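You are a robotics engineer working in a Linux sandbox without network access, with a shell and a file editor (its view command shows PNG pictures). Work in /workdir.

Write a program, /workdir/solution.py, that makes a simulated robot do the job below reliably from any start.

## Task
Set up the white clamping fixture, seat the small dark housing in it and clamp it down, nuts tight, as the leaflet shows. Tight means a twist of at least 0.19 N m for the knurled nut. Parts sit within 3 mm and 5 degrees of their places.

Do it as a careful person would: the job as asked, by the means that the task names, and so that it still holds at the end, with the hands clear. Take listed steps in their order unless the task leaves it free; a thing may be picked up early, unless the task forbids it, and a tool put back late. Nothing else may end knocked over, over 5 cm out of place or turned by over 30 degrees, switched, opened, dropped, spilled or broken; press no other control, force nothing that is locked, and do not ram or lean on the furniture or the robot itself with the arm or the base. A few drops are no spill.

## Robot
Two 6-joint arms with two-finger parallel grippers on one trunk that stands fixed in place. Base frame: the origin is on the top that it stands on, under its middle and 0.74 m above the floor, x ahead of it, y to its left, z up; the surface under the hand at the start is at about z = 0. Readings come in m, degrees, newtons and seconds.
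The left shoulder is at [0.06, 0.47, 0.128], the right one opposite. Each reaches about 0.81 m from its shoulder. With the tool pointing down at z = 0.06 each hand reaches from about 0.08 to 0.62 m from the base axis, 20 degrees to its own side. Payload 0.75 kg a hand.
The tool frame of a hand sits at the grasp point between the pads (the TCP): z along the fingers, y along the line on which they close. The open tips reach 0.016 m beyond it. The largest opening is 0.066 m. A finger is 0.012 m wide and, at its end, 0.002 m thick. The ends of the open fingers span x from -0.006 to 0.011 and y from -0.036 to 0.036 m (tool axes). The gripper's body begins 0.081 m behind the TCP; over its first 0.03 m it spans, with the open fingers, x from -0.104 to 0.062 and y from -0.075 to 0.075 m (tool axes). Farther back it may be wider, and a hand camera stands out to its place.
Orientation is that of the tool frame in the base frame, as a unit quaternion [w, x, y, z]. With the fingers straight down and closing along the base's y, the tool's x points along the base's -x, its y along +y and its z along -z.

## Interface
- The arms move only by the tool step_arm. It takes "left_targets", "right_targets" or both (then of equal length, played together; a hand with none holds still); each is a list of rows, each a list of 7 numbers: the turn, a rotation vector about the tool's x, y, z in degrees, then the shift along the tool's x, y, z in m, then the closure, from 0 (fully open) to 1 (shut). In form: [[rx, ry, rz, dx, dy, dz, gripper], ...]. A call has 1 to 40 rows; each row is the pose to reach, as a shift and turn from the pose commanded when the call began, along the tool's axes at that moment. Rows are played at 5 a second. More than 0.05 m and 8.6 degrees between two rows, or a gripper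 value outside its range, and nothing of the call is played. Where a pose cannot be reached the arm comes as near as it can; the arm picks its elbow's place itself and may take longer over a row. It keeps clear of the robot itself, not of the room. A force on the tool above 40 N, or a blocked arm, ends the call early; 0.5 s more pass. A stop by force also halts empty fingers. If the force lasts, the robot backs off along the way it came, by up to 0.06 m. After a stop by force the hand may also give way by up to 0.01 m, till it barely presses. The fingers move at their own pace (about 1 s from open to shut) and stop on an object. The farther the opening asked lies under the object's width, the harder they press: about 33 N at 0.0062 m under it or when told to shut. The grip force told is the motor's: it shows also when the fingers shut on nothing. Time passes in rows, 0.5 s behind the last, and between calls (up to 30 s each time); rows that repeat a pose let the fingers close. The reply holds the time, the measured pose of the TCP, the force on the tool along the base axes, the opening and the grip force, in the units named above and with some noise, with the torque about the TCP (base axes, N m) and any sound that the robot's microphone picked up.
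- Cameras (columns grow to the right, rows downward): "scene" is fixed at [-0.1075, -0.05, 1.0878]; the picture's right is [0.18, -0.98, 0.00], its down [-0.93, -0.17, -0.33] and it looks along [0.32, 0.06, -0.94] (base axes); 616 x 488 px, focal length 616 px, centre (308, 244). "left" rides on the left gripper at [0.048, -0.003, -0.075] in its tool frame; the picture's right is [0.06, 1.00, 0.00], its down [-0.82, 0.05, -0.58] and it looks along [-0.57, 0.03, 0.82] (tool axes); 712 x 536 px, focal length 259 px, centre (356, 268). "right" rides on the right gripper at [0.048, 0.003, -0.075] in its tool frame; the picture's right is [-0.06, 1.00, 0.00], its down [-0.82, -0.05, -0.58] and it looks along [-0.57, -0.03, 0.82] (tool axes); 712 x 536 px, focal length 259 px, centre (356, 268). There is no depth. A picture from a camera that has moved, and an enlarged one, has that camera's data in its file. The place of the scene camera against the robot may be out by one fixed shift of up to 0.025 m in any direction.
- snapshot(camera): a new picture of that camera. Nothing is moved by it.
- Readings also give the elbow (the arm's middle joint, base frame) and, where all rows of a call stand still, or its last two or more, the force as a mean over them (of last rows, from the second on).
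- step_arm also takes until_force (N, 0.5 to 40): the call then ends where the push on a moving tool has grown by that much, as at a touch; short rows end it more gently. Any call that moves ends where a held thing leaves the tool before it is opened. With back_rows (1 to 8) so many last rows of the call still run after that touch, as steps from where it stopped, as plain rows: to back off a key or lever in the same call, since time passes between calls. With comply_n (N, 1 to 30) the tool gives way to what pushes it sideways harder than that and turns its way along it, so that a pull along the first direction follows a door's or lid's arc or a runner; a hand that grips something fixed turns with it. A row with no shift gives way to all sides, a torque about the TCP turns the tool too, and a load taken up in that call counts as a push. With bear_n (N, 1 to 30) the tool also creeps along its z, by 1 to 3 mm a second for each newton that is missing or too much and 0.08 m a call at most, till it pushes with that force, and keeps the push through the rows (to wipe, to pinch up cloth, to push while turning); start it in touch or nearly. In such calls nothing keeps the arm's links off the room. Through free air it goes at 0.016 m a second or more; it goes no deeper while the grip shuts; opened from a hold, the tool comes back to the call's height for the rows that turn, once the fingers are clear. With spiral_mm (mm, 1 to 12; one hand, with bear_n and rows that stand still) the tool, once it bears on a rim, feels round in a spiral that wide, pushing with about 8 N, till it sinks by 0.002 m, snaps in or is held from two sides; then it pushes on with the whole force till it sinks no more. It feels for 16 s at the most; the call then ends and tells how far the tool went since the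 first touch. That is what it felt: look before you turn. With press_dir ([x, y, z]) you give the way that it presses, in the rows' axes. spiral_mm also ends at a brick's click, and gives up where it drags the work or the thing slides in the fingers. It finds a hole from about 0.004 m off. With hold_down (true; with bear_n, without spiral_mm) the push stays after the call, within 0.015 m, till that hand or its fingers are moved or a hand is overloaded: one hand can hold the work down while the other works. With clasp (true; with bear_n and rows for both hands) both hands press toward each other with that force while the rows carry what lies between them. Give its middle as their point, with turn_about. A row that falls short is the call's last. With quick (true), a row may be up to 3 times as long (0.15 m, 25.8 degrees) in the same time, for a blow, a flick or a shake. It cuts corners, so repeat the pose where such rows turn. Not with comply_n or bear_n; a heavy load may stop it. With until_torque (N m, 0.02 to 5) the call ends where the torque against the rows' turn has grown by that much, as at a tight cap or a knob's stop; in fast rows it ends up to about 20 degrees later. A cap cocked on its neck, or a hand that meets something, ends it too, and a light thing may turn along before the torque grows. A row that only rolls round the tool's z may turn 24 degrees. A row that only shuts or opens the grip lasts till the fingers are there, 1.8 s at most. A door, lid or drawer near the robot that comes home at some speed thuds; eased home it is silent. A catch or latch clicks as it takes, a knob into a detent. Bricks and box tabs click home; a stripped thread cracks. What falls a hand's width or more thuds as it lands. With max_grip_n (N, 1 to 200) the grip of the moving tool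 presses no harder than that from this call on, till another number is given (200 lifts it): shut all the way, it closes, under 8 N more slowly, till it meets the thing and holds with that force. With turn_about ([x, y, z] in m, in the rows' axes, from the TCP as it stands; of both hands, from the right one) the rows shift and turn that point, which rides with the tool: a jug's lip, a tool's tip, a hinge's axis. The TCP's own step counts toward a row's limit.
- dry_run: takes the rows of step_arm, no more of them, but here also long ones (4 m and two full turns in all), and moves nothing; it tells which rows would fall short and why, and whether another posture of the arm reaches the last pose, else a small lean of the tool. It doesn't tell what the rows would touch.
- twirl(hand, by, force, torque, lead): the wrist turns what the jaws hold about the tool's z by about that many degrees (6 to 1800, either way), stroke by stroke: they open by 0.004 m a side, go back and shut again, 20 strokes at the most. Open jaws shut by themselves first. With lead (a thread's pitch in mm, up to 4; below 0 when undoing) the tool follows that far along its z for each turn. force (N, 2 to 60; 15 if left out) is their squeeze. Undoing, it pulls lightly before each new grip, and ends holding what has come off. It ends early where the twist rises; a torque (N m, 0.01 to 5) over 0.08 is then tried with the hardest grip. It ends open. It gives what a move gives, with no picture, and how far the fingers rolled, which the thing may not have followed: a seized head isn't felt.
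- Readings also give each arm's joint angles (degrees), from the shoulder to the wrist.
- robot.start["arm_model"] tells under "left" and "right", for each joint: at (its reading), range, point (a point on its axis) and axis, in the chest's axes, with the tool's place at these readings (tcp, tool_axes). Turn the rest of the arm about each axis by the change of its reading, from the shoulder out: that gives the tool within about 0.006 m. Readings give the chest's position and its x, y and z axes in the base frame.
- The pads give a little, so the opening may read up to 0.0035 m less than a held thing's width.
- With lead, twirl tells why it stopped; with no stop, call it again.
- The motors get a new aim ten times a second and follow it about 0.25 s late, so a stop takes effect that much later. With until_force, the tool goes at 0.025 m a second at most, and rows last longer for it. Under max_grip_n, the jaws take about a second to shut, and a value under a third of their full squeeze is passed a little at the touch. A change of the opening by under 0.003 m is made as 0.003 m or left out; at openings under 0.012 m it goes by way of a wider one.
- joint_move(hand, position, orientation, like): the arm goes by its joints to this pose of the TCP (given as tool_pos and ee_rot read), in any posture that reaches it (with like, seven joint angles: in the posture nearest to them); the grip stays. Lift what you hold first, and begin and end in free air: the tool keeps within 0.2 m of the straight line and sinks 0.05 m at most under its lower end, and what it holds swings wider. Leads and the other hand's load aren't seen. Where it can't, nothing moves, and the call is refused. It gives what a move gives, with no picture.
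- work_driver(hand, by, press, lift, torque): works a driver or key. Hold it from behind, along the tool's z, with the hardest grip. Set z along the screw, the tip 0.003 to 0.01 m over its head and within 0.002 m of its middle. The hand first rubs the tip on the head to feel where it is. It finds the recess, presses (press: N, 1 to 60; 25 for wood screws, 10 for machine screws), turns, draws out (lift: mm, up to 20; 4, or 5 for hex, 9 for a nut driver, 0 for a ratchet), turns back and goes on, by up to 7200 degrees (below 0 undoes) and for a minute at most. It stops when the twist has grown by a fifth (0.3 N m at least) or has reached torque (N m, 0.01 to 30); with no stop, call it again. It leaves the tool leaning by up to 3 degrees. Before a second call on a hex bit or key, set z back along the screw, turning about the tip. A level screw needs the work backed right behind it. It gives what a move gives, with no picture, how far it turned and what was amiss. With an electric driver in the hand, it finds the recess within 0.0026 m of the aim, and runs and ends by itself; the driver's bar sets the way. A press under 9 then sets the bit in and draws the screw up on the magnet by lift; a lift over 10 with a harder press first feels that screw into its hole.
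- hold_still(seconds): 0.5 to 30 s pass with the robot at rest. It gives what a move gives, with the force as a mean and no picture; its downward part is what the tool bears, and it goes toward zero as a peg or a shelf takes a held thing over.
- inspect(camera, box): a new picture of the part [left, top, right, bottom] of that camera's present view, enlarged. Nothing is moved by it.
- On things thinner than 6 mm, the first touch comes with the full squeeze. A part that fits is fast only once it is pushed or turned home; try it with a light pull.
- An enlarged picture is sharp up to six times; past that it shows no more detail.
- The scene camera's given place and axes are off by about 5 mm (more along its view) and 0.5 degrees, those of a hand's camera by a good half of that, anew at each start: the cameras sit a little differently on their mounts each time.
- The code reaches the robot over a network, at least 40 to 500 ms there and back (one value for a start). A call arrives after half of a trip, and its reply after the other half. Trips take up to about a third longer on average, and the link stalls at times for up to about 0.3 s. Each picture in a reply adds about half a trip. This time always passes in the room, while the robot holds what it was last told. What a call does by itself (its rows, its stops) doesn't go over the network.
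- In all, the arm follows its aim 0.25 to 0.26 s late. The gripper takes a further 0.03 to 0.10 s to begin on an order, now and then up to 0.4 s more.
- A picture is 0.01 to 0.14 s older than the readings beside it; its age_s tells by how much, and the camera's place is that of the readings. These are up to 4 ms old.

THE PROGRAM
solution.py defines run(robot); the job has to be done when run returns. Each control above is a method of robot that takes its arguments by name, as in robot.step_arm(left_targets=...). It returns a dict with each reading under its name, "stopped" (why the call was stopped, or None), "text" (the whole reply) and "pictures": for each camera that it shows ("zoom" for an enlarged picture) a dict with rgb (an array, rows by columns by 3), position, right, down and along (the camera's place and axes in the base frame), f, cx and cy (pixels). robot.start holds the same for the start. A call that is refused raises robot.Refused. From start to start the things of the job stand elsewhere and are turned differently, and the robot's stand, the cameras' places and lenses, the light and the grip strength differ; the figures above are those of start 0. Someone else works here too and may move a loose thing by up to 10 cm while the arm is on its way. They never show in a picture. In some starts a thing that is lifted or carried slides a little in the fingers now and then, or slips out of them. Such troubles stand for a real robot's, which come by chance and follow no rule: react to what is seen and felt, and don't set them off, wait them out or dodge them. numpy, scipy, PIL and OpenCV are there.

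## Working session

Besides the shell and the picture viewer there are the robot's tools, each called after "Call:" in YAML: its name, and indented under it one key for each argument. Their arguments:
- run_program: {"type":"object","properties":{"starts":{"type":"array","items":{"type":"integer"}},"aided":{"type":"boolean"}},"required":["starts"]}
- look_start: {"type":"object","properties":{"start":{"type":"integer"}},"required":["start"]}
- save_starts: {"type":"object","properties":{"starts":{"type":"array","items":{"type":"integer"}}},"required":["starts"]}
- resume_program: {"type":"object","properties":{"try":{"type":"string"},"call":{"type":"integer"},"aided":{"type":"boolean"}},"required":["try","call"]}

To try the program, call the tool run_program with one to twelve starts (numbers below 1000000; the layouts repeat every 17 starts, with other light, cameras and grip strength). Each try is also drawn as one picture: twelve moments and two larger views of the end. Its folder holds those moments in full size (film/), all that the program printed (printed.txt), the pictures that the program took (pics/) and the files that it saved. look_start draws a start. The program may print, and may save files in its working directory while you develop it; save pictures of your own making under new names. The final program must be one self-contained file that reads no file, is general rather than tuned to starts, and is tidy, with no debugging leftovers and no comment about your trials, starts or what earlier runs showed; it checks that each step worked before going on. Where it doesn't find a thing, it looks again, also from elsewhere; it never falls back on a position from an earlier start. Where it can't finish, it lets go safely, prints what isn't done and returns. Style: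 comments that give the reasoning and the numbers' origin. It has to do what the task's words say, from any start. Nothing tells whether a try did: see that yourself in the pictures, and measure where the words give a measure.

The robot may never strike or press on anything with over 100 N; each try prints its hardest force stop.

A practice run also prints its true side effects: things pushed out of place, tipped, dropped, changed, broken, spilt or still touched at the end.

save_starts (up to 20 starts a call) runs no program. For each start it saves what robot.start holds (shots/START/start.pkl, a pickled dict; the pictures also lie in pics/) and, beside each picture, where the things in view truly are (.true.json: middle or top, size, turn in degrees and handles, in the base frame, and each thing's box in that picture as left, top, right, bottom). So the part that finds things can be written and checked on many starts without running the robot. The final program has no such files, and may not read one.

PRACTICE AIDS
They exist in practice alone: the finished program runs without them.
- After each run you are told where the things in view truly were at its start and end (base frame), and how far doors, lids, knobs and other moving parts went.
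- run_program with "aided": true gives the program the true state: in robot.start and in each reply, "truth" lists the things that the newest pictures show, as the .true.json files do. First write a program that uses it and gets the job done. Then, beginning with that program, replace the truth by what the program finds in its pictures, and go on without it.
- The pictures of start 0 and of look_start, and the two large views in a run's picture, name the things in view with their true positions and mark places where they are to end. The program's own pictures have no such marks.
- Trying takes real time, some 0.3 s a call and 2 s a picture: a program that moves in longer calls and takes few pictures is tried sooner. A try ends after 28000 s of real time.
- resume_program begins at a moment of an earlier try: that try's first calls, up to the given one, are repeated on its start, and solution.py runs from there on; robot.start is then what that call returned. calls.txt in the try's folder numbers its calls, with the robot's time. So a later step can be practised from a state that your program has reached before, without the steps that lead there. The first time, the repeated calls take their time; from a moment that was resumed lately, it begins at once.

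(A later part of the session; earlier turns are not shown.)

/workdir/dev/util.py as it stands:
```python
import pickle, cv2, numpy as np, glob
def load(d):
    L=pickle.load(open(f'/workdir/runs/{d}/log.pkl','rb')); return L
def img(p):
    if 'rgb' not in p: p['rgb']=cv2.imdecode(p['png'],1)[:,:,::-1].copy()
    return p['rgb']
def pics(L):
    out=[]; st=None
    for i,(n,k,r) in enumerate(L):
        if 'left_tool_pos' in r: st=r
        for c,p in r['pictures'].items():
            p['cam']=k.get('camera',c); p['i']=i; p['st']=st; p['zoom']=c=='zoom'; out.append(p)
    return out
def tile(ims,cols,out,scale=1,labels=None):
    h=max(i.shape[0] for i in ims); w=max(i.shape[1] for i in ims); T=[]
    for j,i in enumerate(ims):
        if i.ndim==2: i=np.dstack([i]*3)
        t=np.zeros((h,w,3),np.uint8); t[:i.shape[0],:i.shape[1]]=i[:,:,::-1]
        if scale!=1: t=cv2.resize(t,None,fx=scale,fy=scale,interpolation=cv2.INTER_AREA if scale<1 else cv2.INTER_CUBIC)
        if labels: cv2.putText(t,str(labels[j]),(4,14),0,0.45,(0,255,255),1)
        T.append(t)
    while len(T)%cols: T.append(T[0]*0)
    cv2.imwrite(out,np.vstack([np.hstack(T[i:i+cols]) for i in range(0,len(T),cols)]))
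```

```bash
cd /workdir; python3 - <<'E'
import sys; sys.path.insert(0,'dev')
from util import *
from scipy.optimize import least_squares
from scipy.spatial.transform import Rotation as Rot
np.set_printoptions(suppress=True,precision=4,linewidth=160)
c=[p for p in pics(load('005_start13')) if p['zoom']][0]
def ray(u,v):
    u=u/1.4;v=v/1.4
    return c['along']+c['right']*(u-c['cx'])/c['f']+c['down']*(v-c['cy'])/c['f']
def bp(u,v,z,off=0):
    r=ray(u,v); o=c['position']+off; return o+r*(z-o[2])/r[2]
known=[((122,563),[0.238,0.161,0.005]),((212,561),[0.235,0.113,0.005]),((376,571),[0.221,0.027,0.012]),((741,593),[0.193,-0.164,0.012]),((208,141),[0.479,0.098,0.019])]
s=least_squares(lambda o:np.concatenate([(bp(*uv,p[2],o)-p)[:2] for uv,p in known]),np.zeros(3)); off=s.x; print(off,s.fun)
for n,uv in dict(TL=(92,211),TR=(717,167),BR=(752,393),BL=(107,443),hole=(345,320),wait=(636,296),hl=(327,320),wl=(598,296),blk1=(174,385),blk2=(207,383),blk3=(463,365),blk4=(496,362)).items(): print(n,bp(*uv,0.012,off))
for uv in [(114,227), (698,186), (729,376), (127,421)]: print('bolt',bp(*uv,0.015,off))
for z in (0.07,0.08,0.09):
    print(z,[bp(*uv,z,off)[:2] for uv in [(162,196),(205,319),(172,321),(179,214),(187,315),(479,193),(490,294)]])
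for z in (0.14,0.15,0.16):
    print(z,[bp(*uv,z,off)[:2] for uv in [(173,133),(181,241),(492,110),(507,217)]])
E
```

```text
[-0.0205 -0.0044  0.0014] [ 0.0006 -0.0001  0.0006  0.0001 -0.0008  0.0002 -0.0014  0.0011  0.001  -0.0014]
TL [0.4453 0.1645 0.012 ]
TR [ 0.4428 -0.1884  0.012 ]
BR [ 0.3042 -0.1865  0.012 ]
BL [0.305  0.1644 0.012 ]
hole [0.3665 0.0297 0.012 ]
wait [ 0.3672 -0.1317  0.012 ]
hl [0.3673 0.0396 0.012 ]
wl [ 0.369  -0.1108  0.012 ]
blk1 [0.3358 0.1261 0.012 ]
blk2 [0.3354 0.1081 0.012 ]
blk3 [ 0.3341 -0.0319  0.012 ]
blk4 [ 0.3343 -0.05    0.012 ]
bolt [0.4327 0.1527 0.015 ]
bolt [ 0.4302 -0.1751  0.015 ]
bolt [ 0.3139 -0.1748  0.015 ]
bolt [0.3156 0.1528 0.015 ]
0.07 [array([0.4199, 0.1239]), array([0.3464, 0.1064]), array([0.3467, 0.1236]), array([0.4084, 0.1156]), array([0.3494, 0.1156]), array([ 0.4072, -0.0441]), array([ 0.3479, -0.043 ])]
0.08 [array([0.4144, 0.1237]), array([0.3417, 0.1064]), array([0.342 , 0.1234]), array([0.4031, 0.1155]), array([0.3447, 0.1155]), array([ 0.4019, -0.0426]), array([ 0.3432, -0.0415])]
0.09 [array([0.409 , 0.1235]), array([0.3369, 0.1064]), array([0.3373, 0.1233]), array([0.3978, 0.1154]), array([0.34  , 0.1154]), array([ 0.3966, -0.0411]), array([ 0.3385, -0.0401])]
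0.14 [array([0.4166, 0.1148]), array([0.3563, 0.1151]), array([ 0.4159, -0.0456]), array([ 0.3557, -0.0459])]
0.15 [array([0.4108, 0.1147]), array([0.3512, 0.115 ]), array([ 0.4101, -0.044 ]), array([ 0.3505, -0.0443])]
0.16 [array([0.405 , 0.1147]), array([0.346 , 0.1149]), array([ 0.4044, -0.0424]), array([ 0.3454, -0.0427])]
```

```bash
cd /workdir; cat > dev/fit0.py <<'E'
import numpy as np, cv2
from scipy.spatial import ConvexHull
from scipy.spatial.transform import Rotation as Rot
def ring(r,z,c=(0,0),n=32):
    a=np.arange(n)*2*np.pi/n
    return np.c_[c[0]+r*np.cos(a),c[1]+r*np.sin(a),np.full(n,z)]
def rrect(hx,hy,r,z,c=(0,0),n=4):
    out=[]
    for k,(sx,sy) in enumerate([(1,1),(-1,1),(-1,-1),(1,-1)]):
        a=(k+np.linspace(0,1,n))*np.pi/2
        out.append(np.c_[c[0]+sx*(hx-r)+r*np.cos(a),c[1]+sy*(hy-r)+r*np.sin(a),np.full(n,z)])
    return np.vstack(out)
class Cam:
    def __init__(s,p,rgb):
        R=np.c_[p['right'],p['down'],p['along']]; u,_,v=np.linalg.svd(R); s.R=u@v
        s.t=np.array(p['position'],float); s.f=p['f']; s.c=np.array([p['cx'],p['cy']])-0.5
        s.rgb=rgb; s.im=cv2.GaussianBlur(rgb.astype(np.float32),(0,0),0.6); s.mask=None
    def proj(s,P):
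        d=(P-s.t)@s.R; return s.c+s.f*d[:,:2]/np.maximum(d[:,2:],1e-3), d[:,2]
class Shape:
    """solids: (name, verts); loops: (name, verts, facing normal)"""
    def __init__(s,solids,loops):
        s.V=np.vstack([v for _,v in solids]+[l[1] for l in loops]); s.solids=[]; s.loops=[]; k=0
        for n,v in solids:
            s.solids.append((n,np.arange(k,k+len(v)))); k+=len(v)
        for n,v,nn in loops:
            s.loops.append((n,np.arange(k,k+len(v)),np.array(nn,float))); k+=len(v)
        s._eq=None
    def eq(s):
        if s._eq is None: s._eq=[np.unique(ConvexHull(s.V[i]).equations.round(7),axis=0) for _,i in s.solids]
        return s._eq
def hidden(P,eye,eq,tol=3e-4):
    d=eye-P; L=np.linalg.norm(d,axis=1,keepdims=True); d=d/L
    a=d@eq[:,:3].T; b=-(P@eq[:,:3].T+eq[:,3]+tol)
    with np.errstate(divide='ignore',invalid='ignore'): t=b/a
    lo=np.where(a<0,t,0).max(1); hi=np.where(a>=0,t,np.inf).min(1)
    return lo<np.minimum(hi,L[:,0])
def samples(sh,cam,step=4):
    uv,z=cam.proj(sh.V); I=[];J=[];T=[];N=[]
    rings=[(n,i[cv2.convexHull(uv[i].astype(np.float32),returnPoints=False)[:,0]]) for n,i in sh.solids if z[i].min()>0.01 and not n.startswith('_')]
    rings+=[(n,i) for n,i,nn in sh.loops if z[i].min()>0.01 and (cam.t-sh.V[i[0]])@nn>0]
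    for n,i in rings:
        j=np.roll(i,-1); l=np.linalg.norm(uv[j]-uv[i],axis=1); c=np.r_[0,np.cumsum(l)]
        if c[-1]>2e4: continue
        m=max(8,int(c[-1]/step)); sv=(np.arange(m)+.5)*c[-1]/m; k=np.searchsorted(c,sv)-1
        I.append(i[k]);J.append(j[k]);T.append((sv-c[k])/l[k]);N+=[n]*m
    if not I: return None
    I,J,T,N=np.concatenate(I),np.concatenate(J),np.concatenate(T),np.array(N)
    P=sh.V[I]+(sh.V[J]-sh.V[I])*T[:,None]; p,_=cam.proj(P); d=uv[J]-uv[I]; d/=np.linalg.norm(d,axis=1,keepdims=True)
    n=np.c_[d[:,1],-d[:,0]]; H,W=cam.im.shape[:2]
    ok=(p[:,0]>3)&(p[:,0]<W-4)&(p[:,1]>3)&(p[:,1]<H-4)
    if cam.mask is not None:
        ok[ok]=cam.mask[p[ok,1].astype(int),p[ok,0].astype(int)]==0
    for e in sh.eq(): ok[ok]=~hidden(P[ok],cam.t,e)
    return dict(I=I[ok],J=J[ok],T=T[ok],N=N[ok],P=P[ok],p=p[ok],n=n[ok])
def search(cam,p,n,rng):
    s=np.arange(-rng-1,rng+1.01,0.5); t=np.c_[-n[:,1],n[:,0]]; prof=0
    for k in (-1,0,1):
        q=(p[:,None]+s[None,:,None]*n[:,None]+k*t[:,None]).astype(np.float32)
        prof=prof+cv2.remap(cam.im,q[...,0],q[...,1],cv2.INTER_LINEAR,borderMode=cv2.BORDER_REPLICATE)/3
    g=np.linalg.norm(prof[:,2:]-prof[:,:-2],axis=2); s=s[1:-1]
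    pk=(g[:,1:-1]>g[:,:-2])&(g[:,1:-1]>=g[:,2:]); sc=np.where(pk,g[:,1:-1]*np.exp(-.5*(s[1:-1]/rng)**2),0)
    k=sc.argmax(1)+1; r=np.arange(len(p)); a,b,c=g[r,k-1],g[r,k],g[r,k+1]
    off=s[k]+0.5*np.clip(.5*(a-c)/np.minimum(a-2*b+c,-1e-6),-1,1)
    return off,np.where(sc.max(1)>0,b,0)
def move(cam,x,piv):
    Rw=Rot.from_rotvec(x[:3]).as_matrix(); cam.R=Rw@cam.R; cam.t=piv+Rw@(cam.t-piv)+x[3:]
def jac(cam,P,n,piv):
    d=(P-cam.t)@cam.R; z=d[:,2:]
    gc=cam.f/z*np.c_[n,-(n*d[:,:2]).sum(1)/z[:,0]]; g=gc@cam.R.T
    return -np.c_[np.cross(P-piv,g),g],g
def fitcam(sh,cam,ranges=(16,12,8,5,3,2,2),step=4):
    piv=np.array([0,0,0.05])
    for rng in ranges:
        S=samples(sh,cam,step)
        if S is None or len(S['p'])<20: return None
        off,g=search(cam,S['p'],S['n'],rng); w0=np.clip(g/25,0,1)**2; Jm,_=jac(cam,S['P'],S['n'],piv); x=np.zeros(6)
        for it in range(8):
            r=off-Jm@x; sg=max(rng*0.6**it,rng/5,0.4); w=w0/(1+(r/sg)**2)**2
            x=np.linalg.solve(Jm.T@(Jm*w[:,None])+np.diag([30]*3+[300]*3),Jm.T@(w*off))
        move(cam,x,piv)
    r=off-Jm@x
    S.update(r=r,w=w,g=g); return S
def draw(cam,S,scale=1):
    im=cv2.resize(cam.rgb,None,fx=scale,fy=scale,interpolation=cv2.INTER_CUBIC)
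    p,_=cam.proj(S['P'])
    for q,w in zip(p,S.get('w',np.ones(len(p)))):
        cv2.circle(im,tuple(((q+.5)*scale*4-2).astype(int)),3,(255,0,255) if w>0.3 else (0,200,255),-1,cv2.LINE_AA,2)
    return im
E
cat > dev/fixfit.py <<'E'
import sys; sys.path.insert(0,'/workdir/dev')
from util import *; from fit0 import *
G0=dict(x0=-.070,x1=.070,y0=-.225,y1=.127,pr=.008,zt=.012,zb=.004,bx=.058,by0=-.213,by1=.115,br=.0042,bh=.005,
  hx=-.008,hy=-.008,hr=.010,wx=-.008,wy=-.170,wr=.021,ky=.079,kx=.039,kw=.009,kz=.070,sx=.03,sr=.004,sz=.155,sc=.0008,inset=.002)
def fixture(G):
    g=type('g',(),G); c=((g.x0+g.x1)/2,(g.y0+g.y1)/2); hx,hy=(g.x1-g.x0)/2,(g.y1-g.y0)/2
    so=[('plate',np.vstack([rrect(hx,hy,g.pr,g.zt,c),rrect(hx,hy,g.pr,g.zb,c)]))]; lo=[]
    for sx in (-1,1):
        for y in (g.by0,g.by1): so.append(('bolt',np.vstack([ring(g.br,g.zt,(sx*g.bx,y),16),ring(g.br,g.zt+g.bh,(sx*g.bx,y),16)])))
    for sy in (-1,1):
        so.append(('block',np.vstack([rrect(g.kx,g.kw,.001,z,(0,sy*g.ky),2) for z in (g.zt,g.kz)])))
        for sx in (-1,1):
            c=(sx*g.sx,sy*g.ky); so.append(('stud',np.vstack([ring(g.sr,g.kz,c,24),ring(g.sr,g.sz-g.sc,c,24),ring(g.sr-g.sc,g.sz,c,24)])))
    lo+=[('hole',ring(g.hr,g.zt,(g.hx,g.hy)),(0,0,1)),('wait',ring(g.wr,g.zt,(g.wx,g.wy)),(0,0,1))]
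    return Shape(so,lo)
FING=np.array([[0,215],[255,200],[275,205],[275,235],[190,536],[0,536]]),np.array([[712,240],[445,210],[428,215],[428,240],[500,536],[712,536]])
def cams(run):
    L=load(run); pad=np.array([t for t in L[0][2]['truth'] if t['name']=='nose pad'][0]['centre']); F=pad+[-0.075,-0.257,-0.024]
    out=[]
    for p in pics(L):
        if p['i']==0 or (p['cam']=='scene' and not p['zoom']): continue
        c=Cam(p,img(p)); c.t-=F; c.p=p; c.F=F; c.R0=c.R.copy(); c.t0=c.t.copy()
        if p['cam']!='scene':
            c.mask=np.zeros((536,712),np.uint8)
            for f in FING: cv2.fillPoly(c.mask,[f],1)
        out.append(c)
    return out
if __name__=='__main__':
    sh=fixture(G0); C=cams('005_start13'); ims=[]
    for c in [C[i] for i in (0,1,4,5,6,7,8,10,13)]:
        if c.p['cam']=='scene': c.t+=[-0.0205,-0.0044,0.0014]
        S=fitcam(sh,c,(30,24,16,12,8,5,3,2,2)); ims.append(draw(c,S))
        print(c.p['cam'],c.p['i'],len(S['w']),S['w'].mean().round(2),((c.t-c.t0)*1000).round(1),Rot.from_matrix(c.R@c.R0.T).as_rotvec(degrees=True).round(2))
    tile(ims,3,'/workdir/tmp/a.png',0.88)
E
python3 dev/fixfit.py
```

```text
scene 4 677 0.41 [-53.   13.9 -17.1] [-0.93 -1.75 -0.07]
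scene 5 579 0.45 [-71.8   8.2 -37.9] [-0.66 -3.01  0.04]
left 10 315 0.4 [  3.6  -0.6 -12.7] [-0.52 -1.    1.67]
left 13 357 0.39 [ -2.6  -1.4 -13.5] [-1.1  -1.97  1.58]
left 16 394 0.36 [ -1.1  -3.3 -11.7] [-0.86 -1.86  2.03]
left 19 440 0.36 [ -0.3  -6.1 -10.2] [-0.97 -1.36  2.08]
left 22 445 0.35 [ -0.2  -6.  -10.1] [-0.96 -1.34  2.08]
left 28 436 0.25 [ -7.7   0.3 -16.6] [-1.97 -3.2   1.72]
left 37 482 0.37 [-1.6 -4.3 -9.9] [-1.34 -2.    1.67]
```

View /workdir/tmp/a.png

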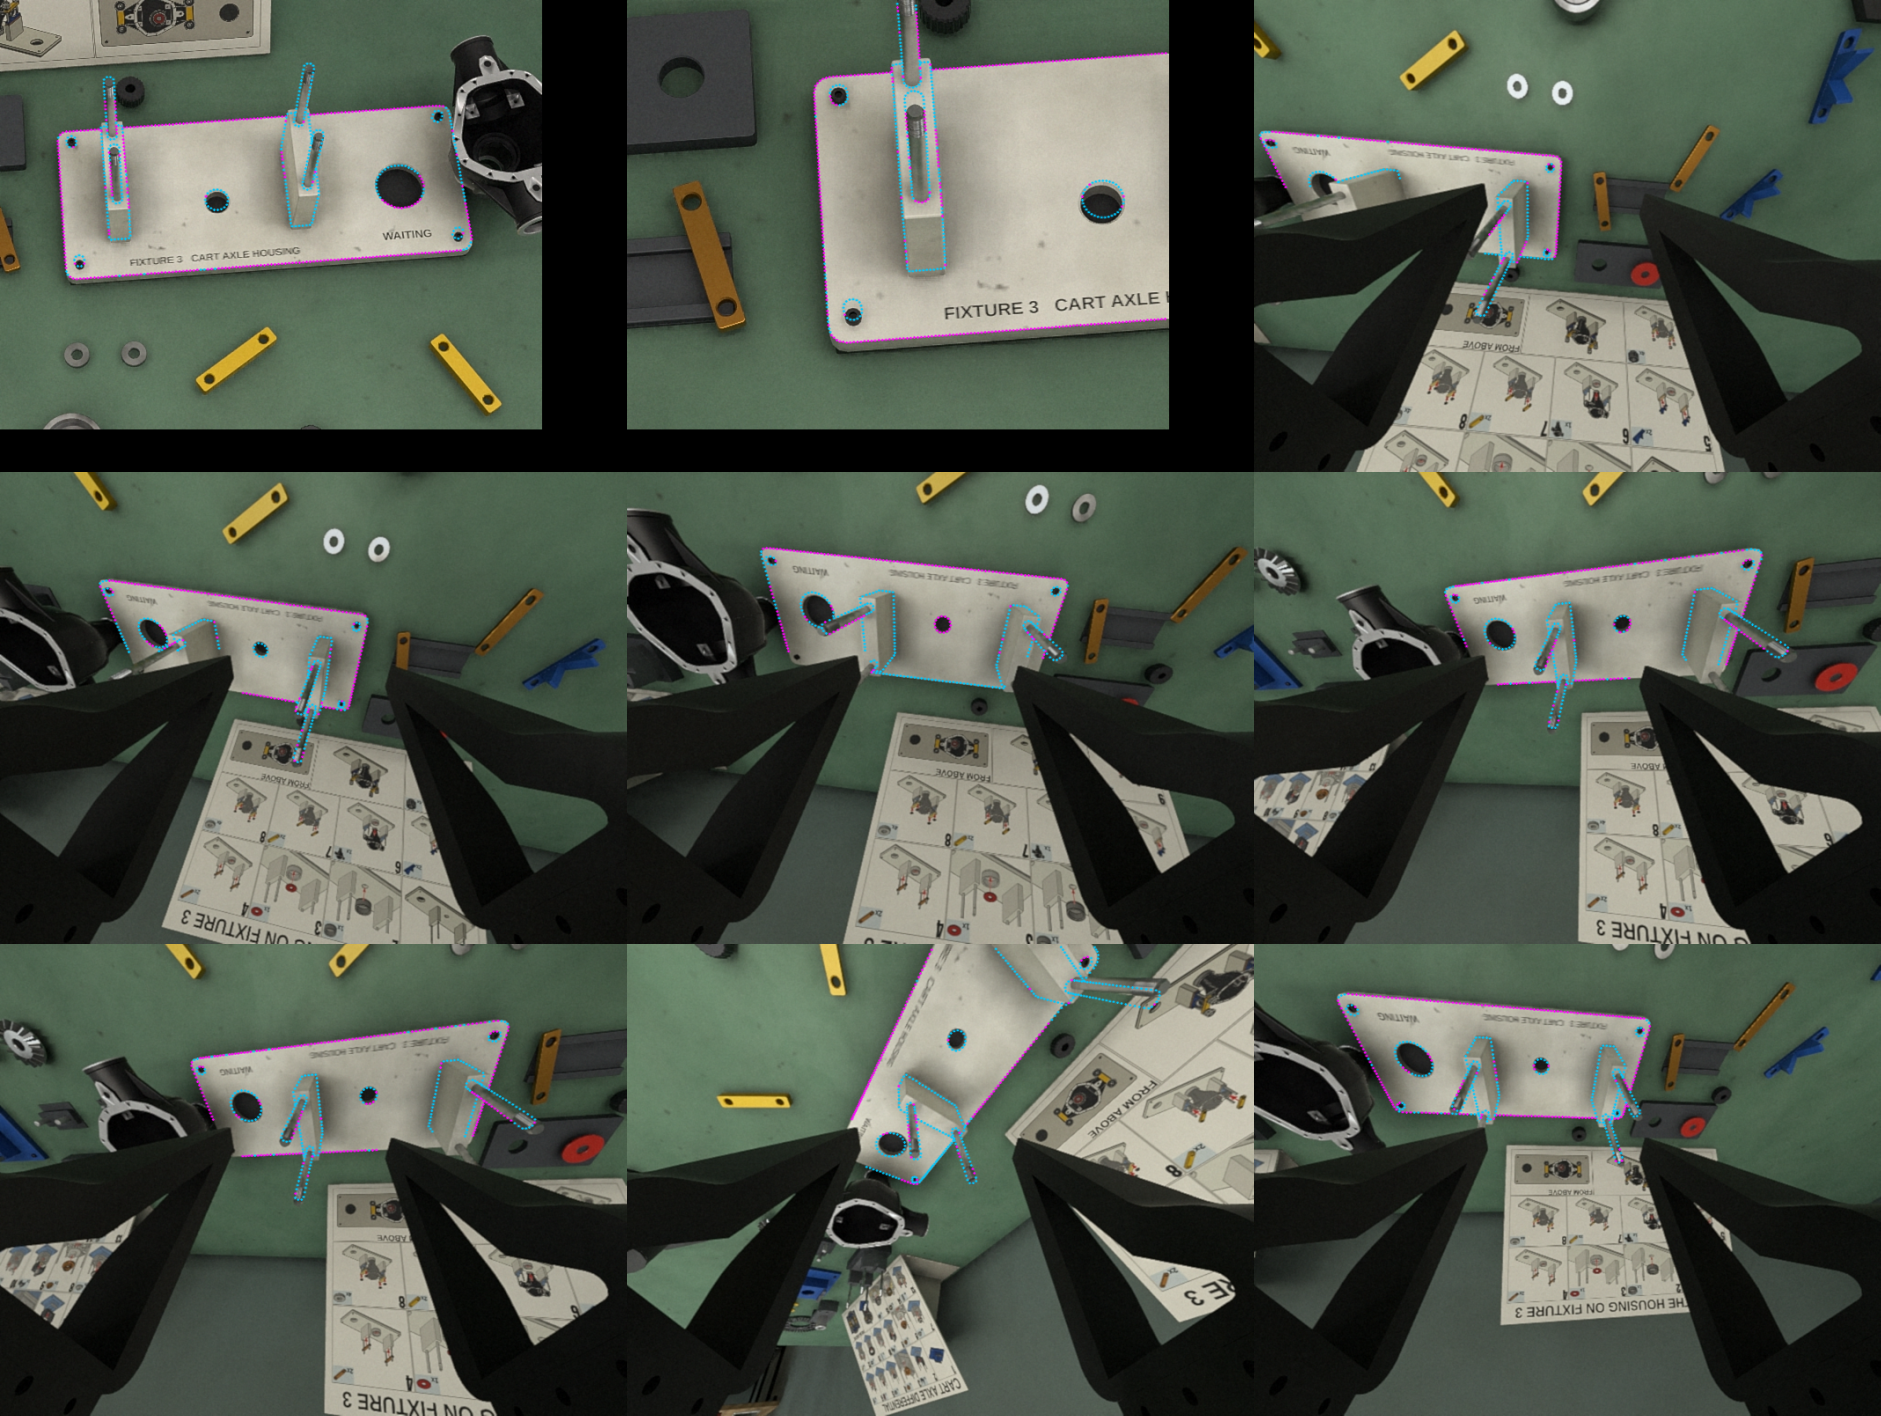

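```bash
cd /workdir; cat > dev/bundle.py <<'E'
import sys; sys.path.insert(0,'/workdir/dev')
from fixfit import *
def bundle(make,G,C,free,ranges,prior=None,step=4,verbose=True):
    for rng in ranges:
        sh=make(G); dV=[]
        for k in free:
            g=dict(G); g[k]+=1e-5; dV.append((make(g).V-sh.V)/1e-5)
        dV=np.stack(dV,2); D=[]; piv=np.array([0,0,.05])
        for c in C:
            S=samples(sh,c,step)
            if S is None or len(S['p'])<30: continue
            off,g=search(c,S['p'],S['n'],rng); Jc,gr=jac(c,S['P'],S['n'],piv)
            dP=dV[S['I']]*(1-S['T'])[:,None,None]+dV[S['J']]*S['T'][:,None,None]
            D.append([c,off,np.clip(g/25,0,1)**2,Jc,np.einsum('ni,nik->nk',gr,dP),np.zeros(6),S])
        xg=np.zeros(len(free))
        for it in range(8):
            sg=max(rng*0.7**it,rng/4,0.5); A=np.eye(len(free))*1e5; b=np.zeros(len(free)); K=[]
            for d in D:
                c,off,w0,Jc,Jg,x,S=d; r=off-Jc@x-Jg@xg; w=w0/(1+(r/sg)**2)**2; S['w']=w; S['r']=r
                pr=np.diag([3e4]*3+[3e4]*3) if c.p['cam']=='scene' else np.diag([30]*3+[300]*3)
                H=np.linalg.inv(Jc.T@(Jc*w[:,None])+pr); B=Jc.T@(Jg*w[:,None]); e=Jc.T@(w*off)
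                A+=Jg.T@(Jg*w[:,None])-B.T@H@B; b+=Jg.T@(w*off)-B.T@H@e; K.append((H,B,e))
            xg=np.linalg.solve(A,b)
            for d,(H,B,e) in zip(D,K): d[5]=H@(e-B@xg)
        for d in D: move(d[0],d[5],piv); d[0].S=d[6]
        for k,v in zip(free,xg): G[k]+=v
        if verbose: print(rng,np.mean([d[6]['w'].mean() for d in D]).round(3),flush=True)
    print({k:round(float(G[k])*1000,2) for k in free})
    return G
if __name__=='__main__':
    G=dict(G0); G['sz']=.15; C=[]
    for run in ('005_start13','005_start11','005_start7'):
        cs=cams(run)
        for h in ('left','right'):
            hs=[c for c in cs if c.p['cam']==h][:17]
            # common offset from the best view
            best=[]
            for c in hs[:5]:
                S=fitcam(fixture(G),c,(30,24,16,12,8,5,3,2)); best.append((S['w'].mean(),c.R@c.R0.T,c.t-c.t0))
            _,dR,dt=max(best,key=lambda b:b[0]); print(run,h,_,dt,Rot.from_matrix(dR).as_rotvec(degrees=True))
            for c in hs:
                c.R=dR@c.R0; c.t=c.t0+dt; S=fitcam(fixture(G),c,(12,8,5,3,2))
                if S is not None and S['w'].mean()>0.25: C.append(c)
    print(len(C))
    free=[k for k in G if k not in ('zt','y0','inset','sc')]
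    G=bundle(fixture,G,C,free,(8,8,6,6,5,4,3,3,2,2))
    pickle.dump(G,open('/workdir/tmp/G.pkl','wb'))
    pickle.dump([(c.p['cam'],c.p['i'],c.F,c.R,c.t) for c in C],open('/workdir/tmp/C.pkl','wb'))
    tile([draw(c,c.S) for c in C[::len(C)//9][:9]],3,'/workdir/tmp/a.png',0.88)
E
time python3 dev/bundle.py
```

```text
005_start13 left 0.40627168367166117 [ 0.00285404 -0.00026669 -0.0135221 ] [-0.60796788 -1.17119129  1.65831273]
005_start13 right 0.40388604284362545 [ 3.85473158e-03 -9.23173802e-05 -5.25256171e-03] [1.07539119 0.56246215 1.8333648 ]
005_start11 left 0.48921896796441855 [ 0.01120621  0.01169883 -0.00481769] [ 0.5173688   3.75680041 -0.18041295]
005_start11 right 0.5342729904190078 [-0.0003736  -0.00188712 -0.01596896] [-1.6682976  -0.07057544  0.92484628]
005_start7 left 0.4410916543488428 [-0.00561952  0.01067097 -0.0086906 ] [-1.25442705  0.05469357 -2.93800936]
005_start7 right 0.3732860534820702 [-0.00081718  0.01124333 -0.00863954] [1.30361247 0.41351636 1.75935728]
97
8 0.728
8 0.752
6 0.751
6 0.752
5 0.744
4 0.726
3 0.69
3 0.69
2 0.622
2 0.622
{'x0': -70.59, 'x1': 70.19, 'y1': 126.71, 'pr': 8.46, 'zb': 11.66, 'bx': 58.34, 'by0': -213.25, 'by1': 114.71, 'br': 3.52, 'bh': 2.56, 'hx': -8.6, 'hy': -8.29, 'hr': 9.96, 'wx': -5.62, 'wy': -169.34, 'wr': 20.79, 'ky': 78.33, 'kx': 40.11, 'kw': 8.76, 'kz': 81.38, 'sx': 29.13, 'sr': 3.64, 'sz': 156.42}
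real	0m13.530s
user	0m12.557s
sys	0m1.167s
```

View /workdir/tmp/a.png

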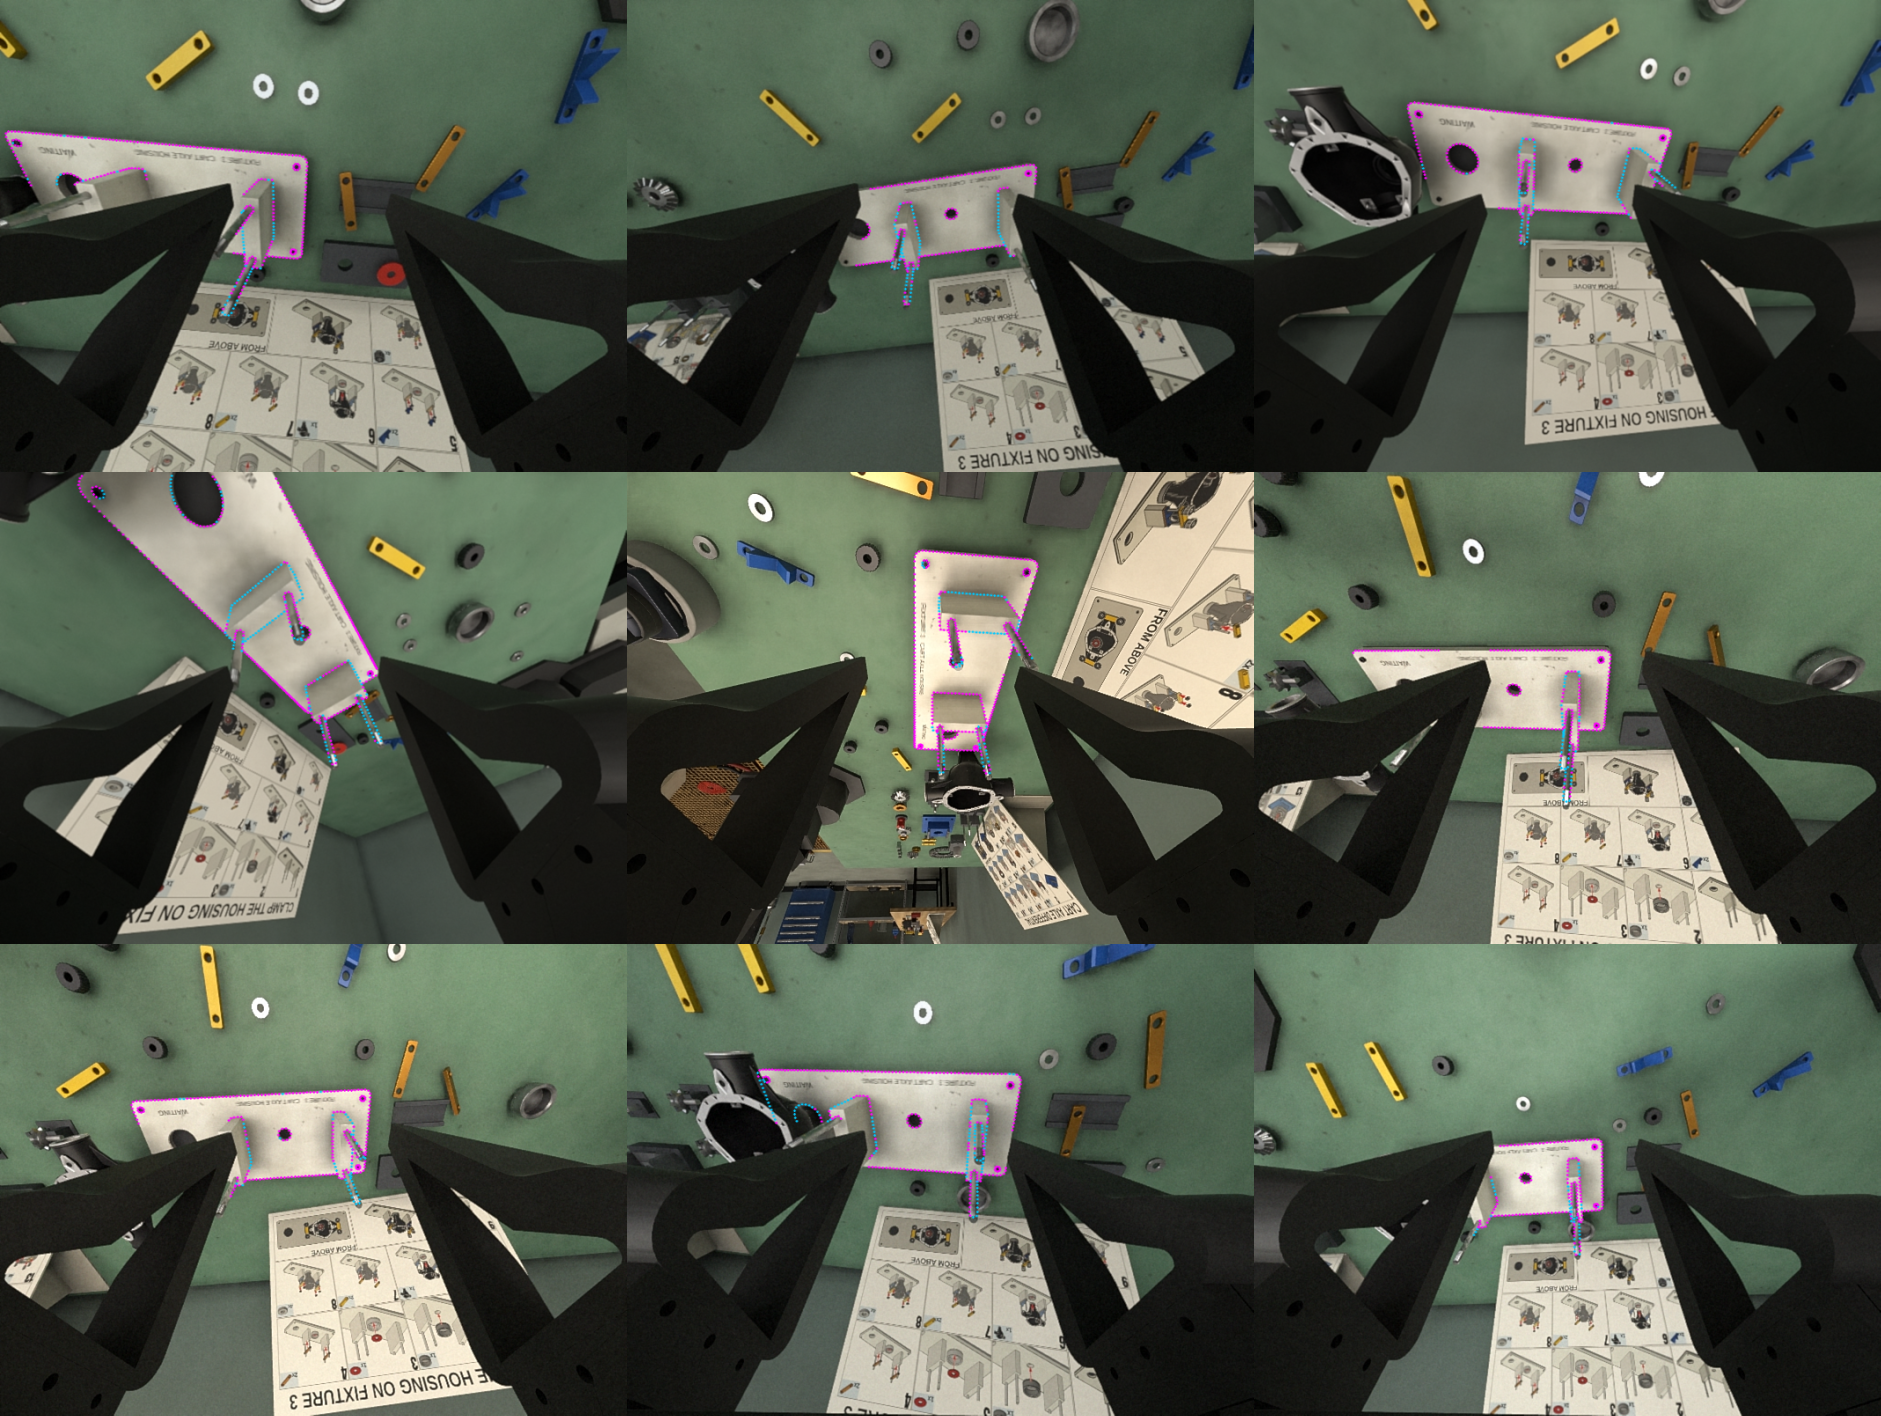

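```bash
cd /workdir; cat > dev/kin0.py <<'E'
import numpy as np
from scipy.spatial.transform import Rotation as Rot
def Rz(a): c,s=np.cos(a),np.sin(a); return np.array([[c,-s,0],[s,c,0],[0,0,1.]])
def Ry(a): c,s=np.cos(a),np.sin(a); return np.array([[c,0,s],[0,1.,0],[-s,0,c]])
SG={'left':np.array([-1,1,1,-1,1,-1.]),'right':np.ones(6)}
def S(h): return np.array([0.06,0.47 if h=='left' else -0.47,0.128])
def fk(h,q,L=0.1997,full=False):
    R1=Rz(q[0]); R2=R1@Ry(q[1]); e=S(h)+R2@[0.05955,0,0.3]; R3=R2@Ry(q[2]); w=e+R3@[0,0,0.3]
    R4=R3@Rz(q[3]); R5=R4@Ry(q[4]); R6=R5@Rz(q[5]); p=w+R6[:,2]*L
    if full: return p,R6,np.array([S(h),S(h),e,w,w,w]),np.array([[0,0,1],R1[:,1],R1[:,1],R3[:,2],R4[:,1],R5[:,2]])
    return p,R6
def jac(h,q):
    p,R,o,a=fk(h,q,full=True); return np.vstack([np.cross(a,p-o).T,a.T])
def ik(h,p,R,q):
    q=q.copy()
    for i in range(30):
        p0,R0=fk(h,q); e=np.r_[p-p0,Rot.from_matrix(R@R0.T).as_rotvec()]; J=jac(h,q)
        q+=np.linalg.solve(J.T@J+1e-8*np.eye(6),J.T@e)
        if np.abs(e).max()<1e-7: break
    return q
def qread(h,st): return np.radians(np.array(st[h+'_joint angles'])[[0,1,3,4,5,6]])*SG[h]
def qmat(q): return Rot.from_quat([q[1],q[2],q[3],q[0]]).as_matrix()
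E
cat > dev/kerr.py <<'E'
import sys; sys.path.insert(0,'/workdir/dev')
from fixfit import *; import kin0 as K
np.set_printoptions(suppress=True,precision=2,linewidth=180)
G=dict(x0=-.0702,x1=.0702,y0=-.2242,y1=.1262,pr=.008,zt=.016,zb=.0158,bx=.058,by0=-.212,by1=.114,br=.0035,bh=.0026,
  hx=-.0085,hy=-.0082,hr=.0099,wx=-.0056,wy=-.1683,wr=.0207,ky=.0779,kx=.04,kw=.0087,kz=.085,sx=.029,sr=.0037,sz=.1596,sc=.0008,inset=.002)
if __name__=='__main__':
  old={(h,i,tuple(F.round(3)),):(R,t) for h,i,F,R,t in pickle.load(open('/workdir/tmp/C.pkl','rb'))}
  sh=fixture(G); out=[]
  for run in ('005_start13','005_start11','005_start7'):
    cs=cams(run)
    for h in ('left','right'):
        hs=[c for c in cs if c.p['cam']==h]; E=[]; M=[]
        for c in hs:
            st=c.p['st']; q=K.qread(h,st); p,R=K.fk(h,q); E.append(R.T@(st[h+'_tool_pos']-p)); Rm=K.qmat(st[h+'_ee_rot'])
            M.append(np.r_[Rm.T@(c.t0+c.F-st[h+'_tool_pos'])*1000,Rot.from_matrix(Rm.T@c.R0).as_rotvec(degrees=True)])
        print(run,h,'fk err',np.mean(E,0)*1000,np.std(E,0)*1000,'mount',np.mean(M,0),np.std(M,0))
        best=[]
        for c in hs[:6]:
            S=fitcam(sh,c,(30,24,16,12,8,5,3,2)); best.append((S['w'].mean(),c.R@c.R0.T,c.t-c.t0))
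        _,dR,dt=max(best,key=lambda b:b[0])
        for c in hs:
            c.R=dR@c.R0; c.t=c.t0+dt; S=fitcam(sh,c,(16,12,8,5,3,2,2))
            if S is None or S['w'].mean()<0.42: continue
            out.append(dict(run=run,h=h,i=c.p['i'],st=c.p['st'],R0=c.R0,t0=c.t0+c.F,R=c.R,t=c.t+c.F,w=S['w'].mean(),n=len(S['w'])))
  pickle.dump(out,open('/workdir/tmp/K.pkl','wb')); print(len(out))
E
python3 dev/kerr.py
```

```text
005_start13 left fk err [-0.07 -0.01  0.05] [0.22 0.2  0.3 ] mount [ 47.31  -2.93 -75.57 -28.07 -26.46  83.71] [0.18 0.19 0.21 0.05 0.06 0.04]
005_start13 right fk err [-0.1  -0.09 -0.02] [0.21 0.17 0.28] mount [ 48.77   2.93 -75.09 -26.86 -28.56  90.28] [0.42 0.74 0.13 0.06 0.05 0.05]
005_start11 left fk err [-0.15  0.01 -0.04] [0.3  0.2  0.32] mount [ 47.75  -3.04 -75.54 -28.12 -26.51  83.61] [0.21 0.2  0.22 0.05 0.06 0.04]
005_start11 right fk err [-0.14  0.01 -0.05] [0.29 0.2  0.31] mount [ 46.85   3.71 -75.11 -26.87 -28.57  90.17] [0.66 0.65 0.19 0.06 0.06 0.05]
005_start7 left fk err [-0.06 -0.01 -0.02] [0.3 0.2 0.3] mount [ 47.25  -2.84 -75.67 -28.14 -26.46  83.67] [0.21 0.23 0.38 0.05 0.07 0.04]
005_start7 right fk err [-0.05 -0.05  0.03] [0.19 0.19 0.3 ] mount [ 48.97   2.91 -75.08 -26.9  -28.56  90.21] [0.32 1.02 0.23 0.05 0.05 0.05]
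189
```

```bash
cd /workdir; cat > dev/kfit.py <<'E'
import sys; sys.path.insert(0,'/workdir/dev')
from util import *; import kin0 as K
from scipy.spatial.transform import Rotation as Rot
from scipy.optimize import least_squares
np.set_printoptions(suppress=True,precision=2,linewidth=180)
D=pickle.load(open('/workdir/tmp/K.pkl','rb'))
def mount(h):
    s=1 if h=='right' else -1
    return np.array([.048,.003*s,-.075])
def qfuse(h,st):
    q=K.qread(h,st); p,R=K.fk(h,q); J=K.jac(h,q)
    e=np.r_[st[h+'_tool_pos']-p,Rot.from_matrix(K.qmat(st[h+'_ee_rot'])@R.T).as_rotvec()]
    W=np.r_[[1/0.0001]*3,[1/0.0007]*3]; A=np.vstack([J*W[:,None],np.eye(6)/0.0005])
    return q+np.linalg.lstsq(A,np.r_[e*W,np.zeros(6)],rcond=None)[0]
def grav(h,q):
    p,R,o,a=K.fk(h,q,full=True); e,w=o[2],o[3]
    ms=[(0.8,(o[1]+e)/2+(e-o[1])*0.2,2),(0.75,(e+w)/2,4),(0.8,w+R[:,2]*0.1+R[:,0]*-0.02,6)]
    return np.array([sum(a[j]@np.cross(c-o[j],[0,0,-9.81*m]) for m,c,n in ms if j<n) for j in range(6)])
for d in D: d['q']=qfuse(d['h'],d['st']); d['tau']=grav(d['h'],d['q'])
if __name__=='__main__':
  for run in ('005_start13','005_start11','005_start7'):
    L=load(run)
    for h in ('left','right'):
        ds=[d for d in D if d['run']==run and d['h']==h]
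        Rm=Rot.from_matrix([K.fk(h,d['q'])[1].T@d['R0'] for d in ds]).mean().as_matrix()
        for d in ds:
            prev=[r for n,k,r in L[:d['i']] if n=='step_arm' or n=='start'][-2]
            d['dq']=d['q']-qfuse(h,prev)
        big=ds[:min(len(ds),17)]
        def res(x,ds,prior=True):
            out=[]
            for d in ds:
                q=d['q']+x[:6]+x[12:18]*d['tau']; p,R=K.fk(h,q)
                t=p+R@(mount(h)+x[6:9])+x[18:21]; Rc=R@Rot.from_rotvec(x[9:12]).as_matrix()@Rm
                # error of a point 0.15 m ahead, and of the turn
                out+= [(d['t']+d['R'][:,2]*.15-t-Rc[:,2]*.15)/.0005, Rot.from_matrix(d['R']@Rc.T).as_rotvec()/.003]
            if prior: out+=[x[:6]/.03,x[6:9]/.003,x[9:12]/.005,x[12:18]/.02,x[18:21]/.003]
            return np.concatenate(out)
        s=least_squares(res,np.zeros(21),args=(big,),loss='soft_l1',x_scale=0.01); x=s.x
        print(run,h,len(ds),'off',np.degrees(x[:6]),'mt',x[6:9]*1000,'mr',np.degrees(x[9:12]),'c',np.degrees(x[12:18]),'base',x[18:21]*1000)
        r=res(x,ds,False).reshape(-1,6)*([.5]*3+[.172]*3); print('  rms',np.sqrt((r[:17]**2).mean(0)))
        if run=='005_start11' and h=='left':
            for d,e in zip(ds,r):
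                J=K.jac(h,d['q']); print(d['i'],round(d['w'],2),e,np.degrees(d['dq']).round(1))
E
python3 dev/kfit.py
```

```text
005_start13 left 49 off [-0.35 -0.34  1.27  1.06 -1.67 -1.88] mt [-1.73  1.82  3.08] mr [ 0.2   0.22 -0.05] c [-0.   -0.01 -0.21  0.08 -0.01 -0.39] base [ 0.69 -1.99 -3.82]
  rms [0.29 0.31 0.35 0.08 0.09 0.06]
005_start13 right 17 off [-0.37 -0.09  0.65  1.31 -0.89 -1.37] mt [-0.11  3.9   0.15] mr [-0.1  -0.01 -0.05] c [-0.    0.01 -0.01  0.18 -0.29 -0.21] base [ 3.22 -3.02 -1.51]
  rms [0.23 0.22 0.52 0.04 0.07 0.08]
005_start11 left 49 off [ 1.7   0.68  0.32 -3.84  2.41 -0.35] mt [-0.27 -0.6   1.21] mr [-0.17  0.11 -0.  ] c [-0.   -0.04 -0.18  0.28  0.28 -0.15] base [ 9.15  2.14 -0.97]
  rms [0.4  0.37 0.51 0.05 0.17 0.05]
10 0.65 [ 0.47 -0.24 -0.48 -0.12  0.2   0.03] [-62.9  42.1 -32.   -7.1  -8.5 -63.5]
13 0.71 [-0.18  0.07 -0.14 -0.11  0.01  0.09] [-6.1 -2.2 -0.4  3.7 -8.1 -5.4]
16 0.62 [ 0.47  0.13 -0.08  0.03  0.07 -0.03] [  0.9  24.7 -45.2  -1.3  22.7  -1.3]
19 0.63 [ 0.28  0.15 -0.11 -0.01  0.03 -0.09] [ 0.   0.2 -0.9  0.1  0.2 -0.1]
22 0.6 [ 0.08  0.06  0.04  0.05  0.01 -0.03] [ 0.   0.1 -0.1  0.   0.   0.1]
25 0.58 [-0.03  0.01 -0.11  0.01  0.1  -0.01] [ 0.   0.6 -1.4  0.6  0.6  1.7]
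28 0.59 [ 0.06 -0.01 -0.   -0.04  0.06 -0.1 ] [-0.  -0.2  0.5  0.1 -0.2  0.5]
31 0.62 [-0.05  0.17 -0.02  0.03  0.03 -0.06] [-0.   0.3 -0.5 -0.1  0.   1. ]
34 0.62 [0.12 0.29 0.43 0.09 0.08 0.09] [  1.3 -22.6  39.    6.1 -20.6  91.4]
37 0.64 [ 0.08 -0.41 -0.05  0.06 -0.15  0.01] [ -6.2  18.6 -36.9   8.8  19.9 -41.4]
40 0.58 [ 0.78 -1.22  0.84 -0.    0.24  0.04] [  9.5  -6.1  23.8 -18.2 -11.  -47.5]
43 0.65 [-0.73  0.38 -0.68 -0.03 -0.27  0.01] [-11.  -12.8   6.1   0.7   9.9 -12.5]
46 0.63 [-0.21 -0.06  0.59  0.05 -0.09  0.  ] [ -1.6  15.4 -28.8   0.6  12.1   0.6]
49 0.67 [0.34 0.12 1.34 0.04 0.05 0.02] [-0.   0.7 -1.5 -0.2 -0.1 -0. ]
52 0.66 [-0.55 -0.16  0.05  0.02 -0.27  0.03] [ 0.   0.7 -1.1  0.3  0.1  1.1]
55 0.63 [-0.61  0.41 -0.84  0.02 -0.36 -0.04] [-0.5  0.2  1.2  0.8  0.   3.6]
58 0.67 [-0.35 -0.35 -0.05 -0.04 -0.18 -0.01] [ 0.6  2.2 -2.9 -0.   0.3  0.4]
60 0.67 [-0.43 -0.18 -0.    0.08 -0.14  0.06] [ 0.   0.3 -0.3  0.   0.   0. ]
62 0.67 [-0.57 -0.06 -0.26  0.04 -0.23  0.05] [ 0.  0. -0.  0.  0.  0.]
64 0.65 [-0.6  -0.09 -0.3   0.03 -0.26  0.04] [ 0.  0. -0.  0. -0.  0.]
66 0.61 [-0.91  0.02 -0.71  0.07 -0.34  0.02] [ 0.3  0.  -0.1 -0.  -0.  -0. ]
68 0.66 [-0.91 -0.07 -0.42  0.09 -0.3   0.06] [ 0.  0. -0.  0. -0.  0.]
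70 0.63 [-0.38  0.49 -0.24 -0.05 -0.28 -0.06] [ 0.  -0.3  1.7  0.  -0.4  0.1]
72 0.65 [-0.35  0.01 -0.3   0.09 -0.16  0.04] [-0.  -1.3  3.8  0.1 -2.  -0. ]
74 0.63 [-0.33 -0.29 -0.77  0.01 -0.3   0.11] [-0.1 -1.2  2.5  0.1 -1.2  0. ]
76 0.67 [-0.72 -0.2  -0.49 -0.01 -0.3   0.05] [-0.2 -0.   0.1  0.   0.1 -0. ]
78 0.64 [-0.85  0.   -0.93  0.04 -0.33  0.03] [-0.2 -0.3  0.4 -0.  -0.3  0. ]
80 0.63 [-0.9  -0.35 -1.14  0.1  -0.45  0.04] [-0.1 -0.2  0.5 -0.  -0.3 -0.2]
82 0.63 [-0.57 -0.   -0.7   0.04 -0.34  0.04] [-0.1 -0.6  1.1  0.  -0.5  0. ]
84 0.65 [-0.4  -0.11  0.    0.01 -0.18  0.02] [ 0.  -0.1 -0.   0.   0.3  0. ]
86 0.64 [-0.67 -0.15 -0.13  0.04 -0.3   0.01] [-0.  -0.1 -1.5  0.   0.6 -0. ]
88 0.63 [-0.86 -0.38 -0.35 -0.02 -0.37 -0.05] [-0.   1.3 -2.7  0.1  1.4  0. ]
90 0.63 [-0.88 -0.15 -0.27 -0.03 -0.32 -0.06] [ 0.   0.6 -1.2 -0.   0.6 -0. ]
92 0.6 [-0.43 -0.24 -0.28  0.01 -0.3  -0.01] [ 0.2 -1.2  4.4 -0.1 -2.4  0. ]
94 0.69 [-0.4  -0.06 -0.55  0.03 -0.32  0.09] [-0.  -0.3  0.5  0.  -0.1  0.1]
96 0.62 [-0.36 -0.14 -0.31  0.03 -0.22  0.06] [ 0.  -1.8  3.3  0.1 -1.6  0.2]
98 0.62 [-0.58 -0.05 -1.08  0.08 -0.31  0.04] [ 0.  -0.7  1.3  0.  -0.6  0.1]
100 0.62 [-0.35 -0.04 -0.75  0.09 -0.31  0.03] [ 0.  -0.2  0.3 -0.  -0.   0. ]
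102 0.64 [-0.32  0.    0.21  0.04 -0.21  0.07] [ 0.1  0.  -1.8 -0.   0.8  0.1]
104 0.62 [-0.49 -0.01 -0.   -0.03 -0.31  0.13] [ 0.   1.3 -2.6 -0.   1.3  0. ]
106 0.64 [-0.45 -0.05  0.09 -0.02 -0.24  0.02] [-0.   0.7 -1.3  0.   0.6 -0. ]
108 0.62 [-0.07  0.05  0.22 -0.08 -0.21 -0.  ] [ 0.   1.6 -3.1 -0.   1.5 -0.2]
110 0.62 [-0.95  0.08 -0.75 -0.01 -0.48 -0.01] [-0.   1.6 -2.9 -0.   1.2 -0.1]
112 0.62 [-0.39  0.13 -0.15  0.02 -0.24  0.04] [-0.   1.1 -2.2 -0.1  0.9 -0.2]
114 0.63 [-0.77  0.32 -0.27  0.1  -0.29  0.06] [-0.   0.5 -1.   0.   0.3 -0.1]
116 0.63 [-0.47  0.35 -0.42  0.03 -0.24  0.04] [-0.   0.2 -0.4 -0.   0.2 -0.1]
118 0.67 [-0.74  0.18 -0.72 -0.01 -0.33  0.08] [-0.   0.1 -0.2 -0.   0.1 -0. ]
120 0.65 [-0.77  0.02  0.43 -0.01 -0.27  0.06] [ 0.  -1.4  5.   0.1 -2.1  0.1]
122 0.63 [-0.12 -0.48  0.35  0.14 -0.06  0.08] [ 0.  -2.4  4.4 -0.  -2.2 -0. ]
005_start11 right 17 off [-0.44  0.12  0.73  1.39  0.94 -0.96] mt [-3.1   0.84  2.68] mr [ 0.24 -0.   -0.03] c [-0.   -0.01 -0.18  0.04 -0.14 -0.1 ] base [ 7.15 -1.81 -2.74]
  rms [0.43 0.23 0.61 0.08 0.12 0.09]
005_start7 left 49 off [ 0.5   0.12  1.77 -1.64  0.07  3.05] mt [ 2.51  1.37 -0.32] mr [0.18 0.02 0.03] c [ 0.   -0.04 -0.38  0.78  0.94 -0.22] base [ 5.51  0.27 -0.73]
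  rms [0.37 0.2  0.59 0.09 0.12 0.06]
005_start7 right 8 off [-0.71 -0.71  3.01  0.93 -2.32 -2.15] mt [-1.72  0.02  7.31] mr [ 0.04  0.02 -0.04] c [ 0.   -0.02 -0.65  0.12 -0.86  0.13] base [-4.6   5.4  -4.85]
  rms [2.51 0.66 6.54 0.35 1.45 0.16]
```

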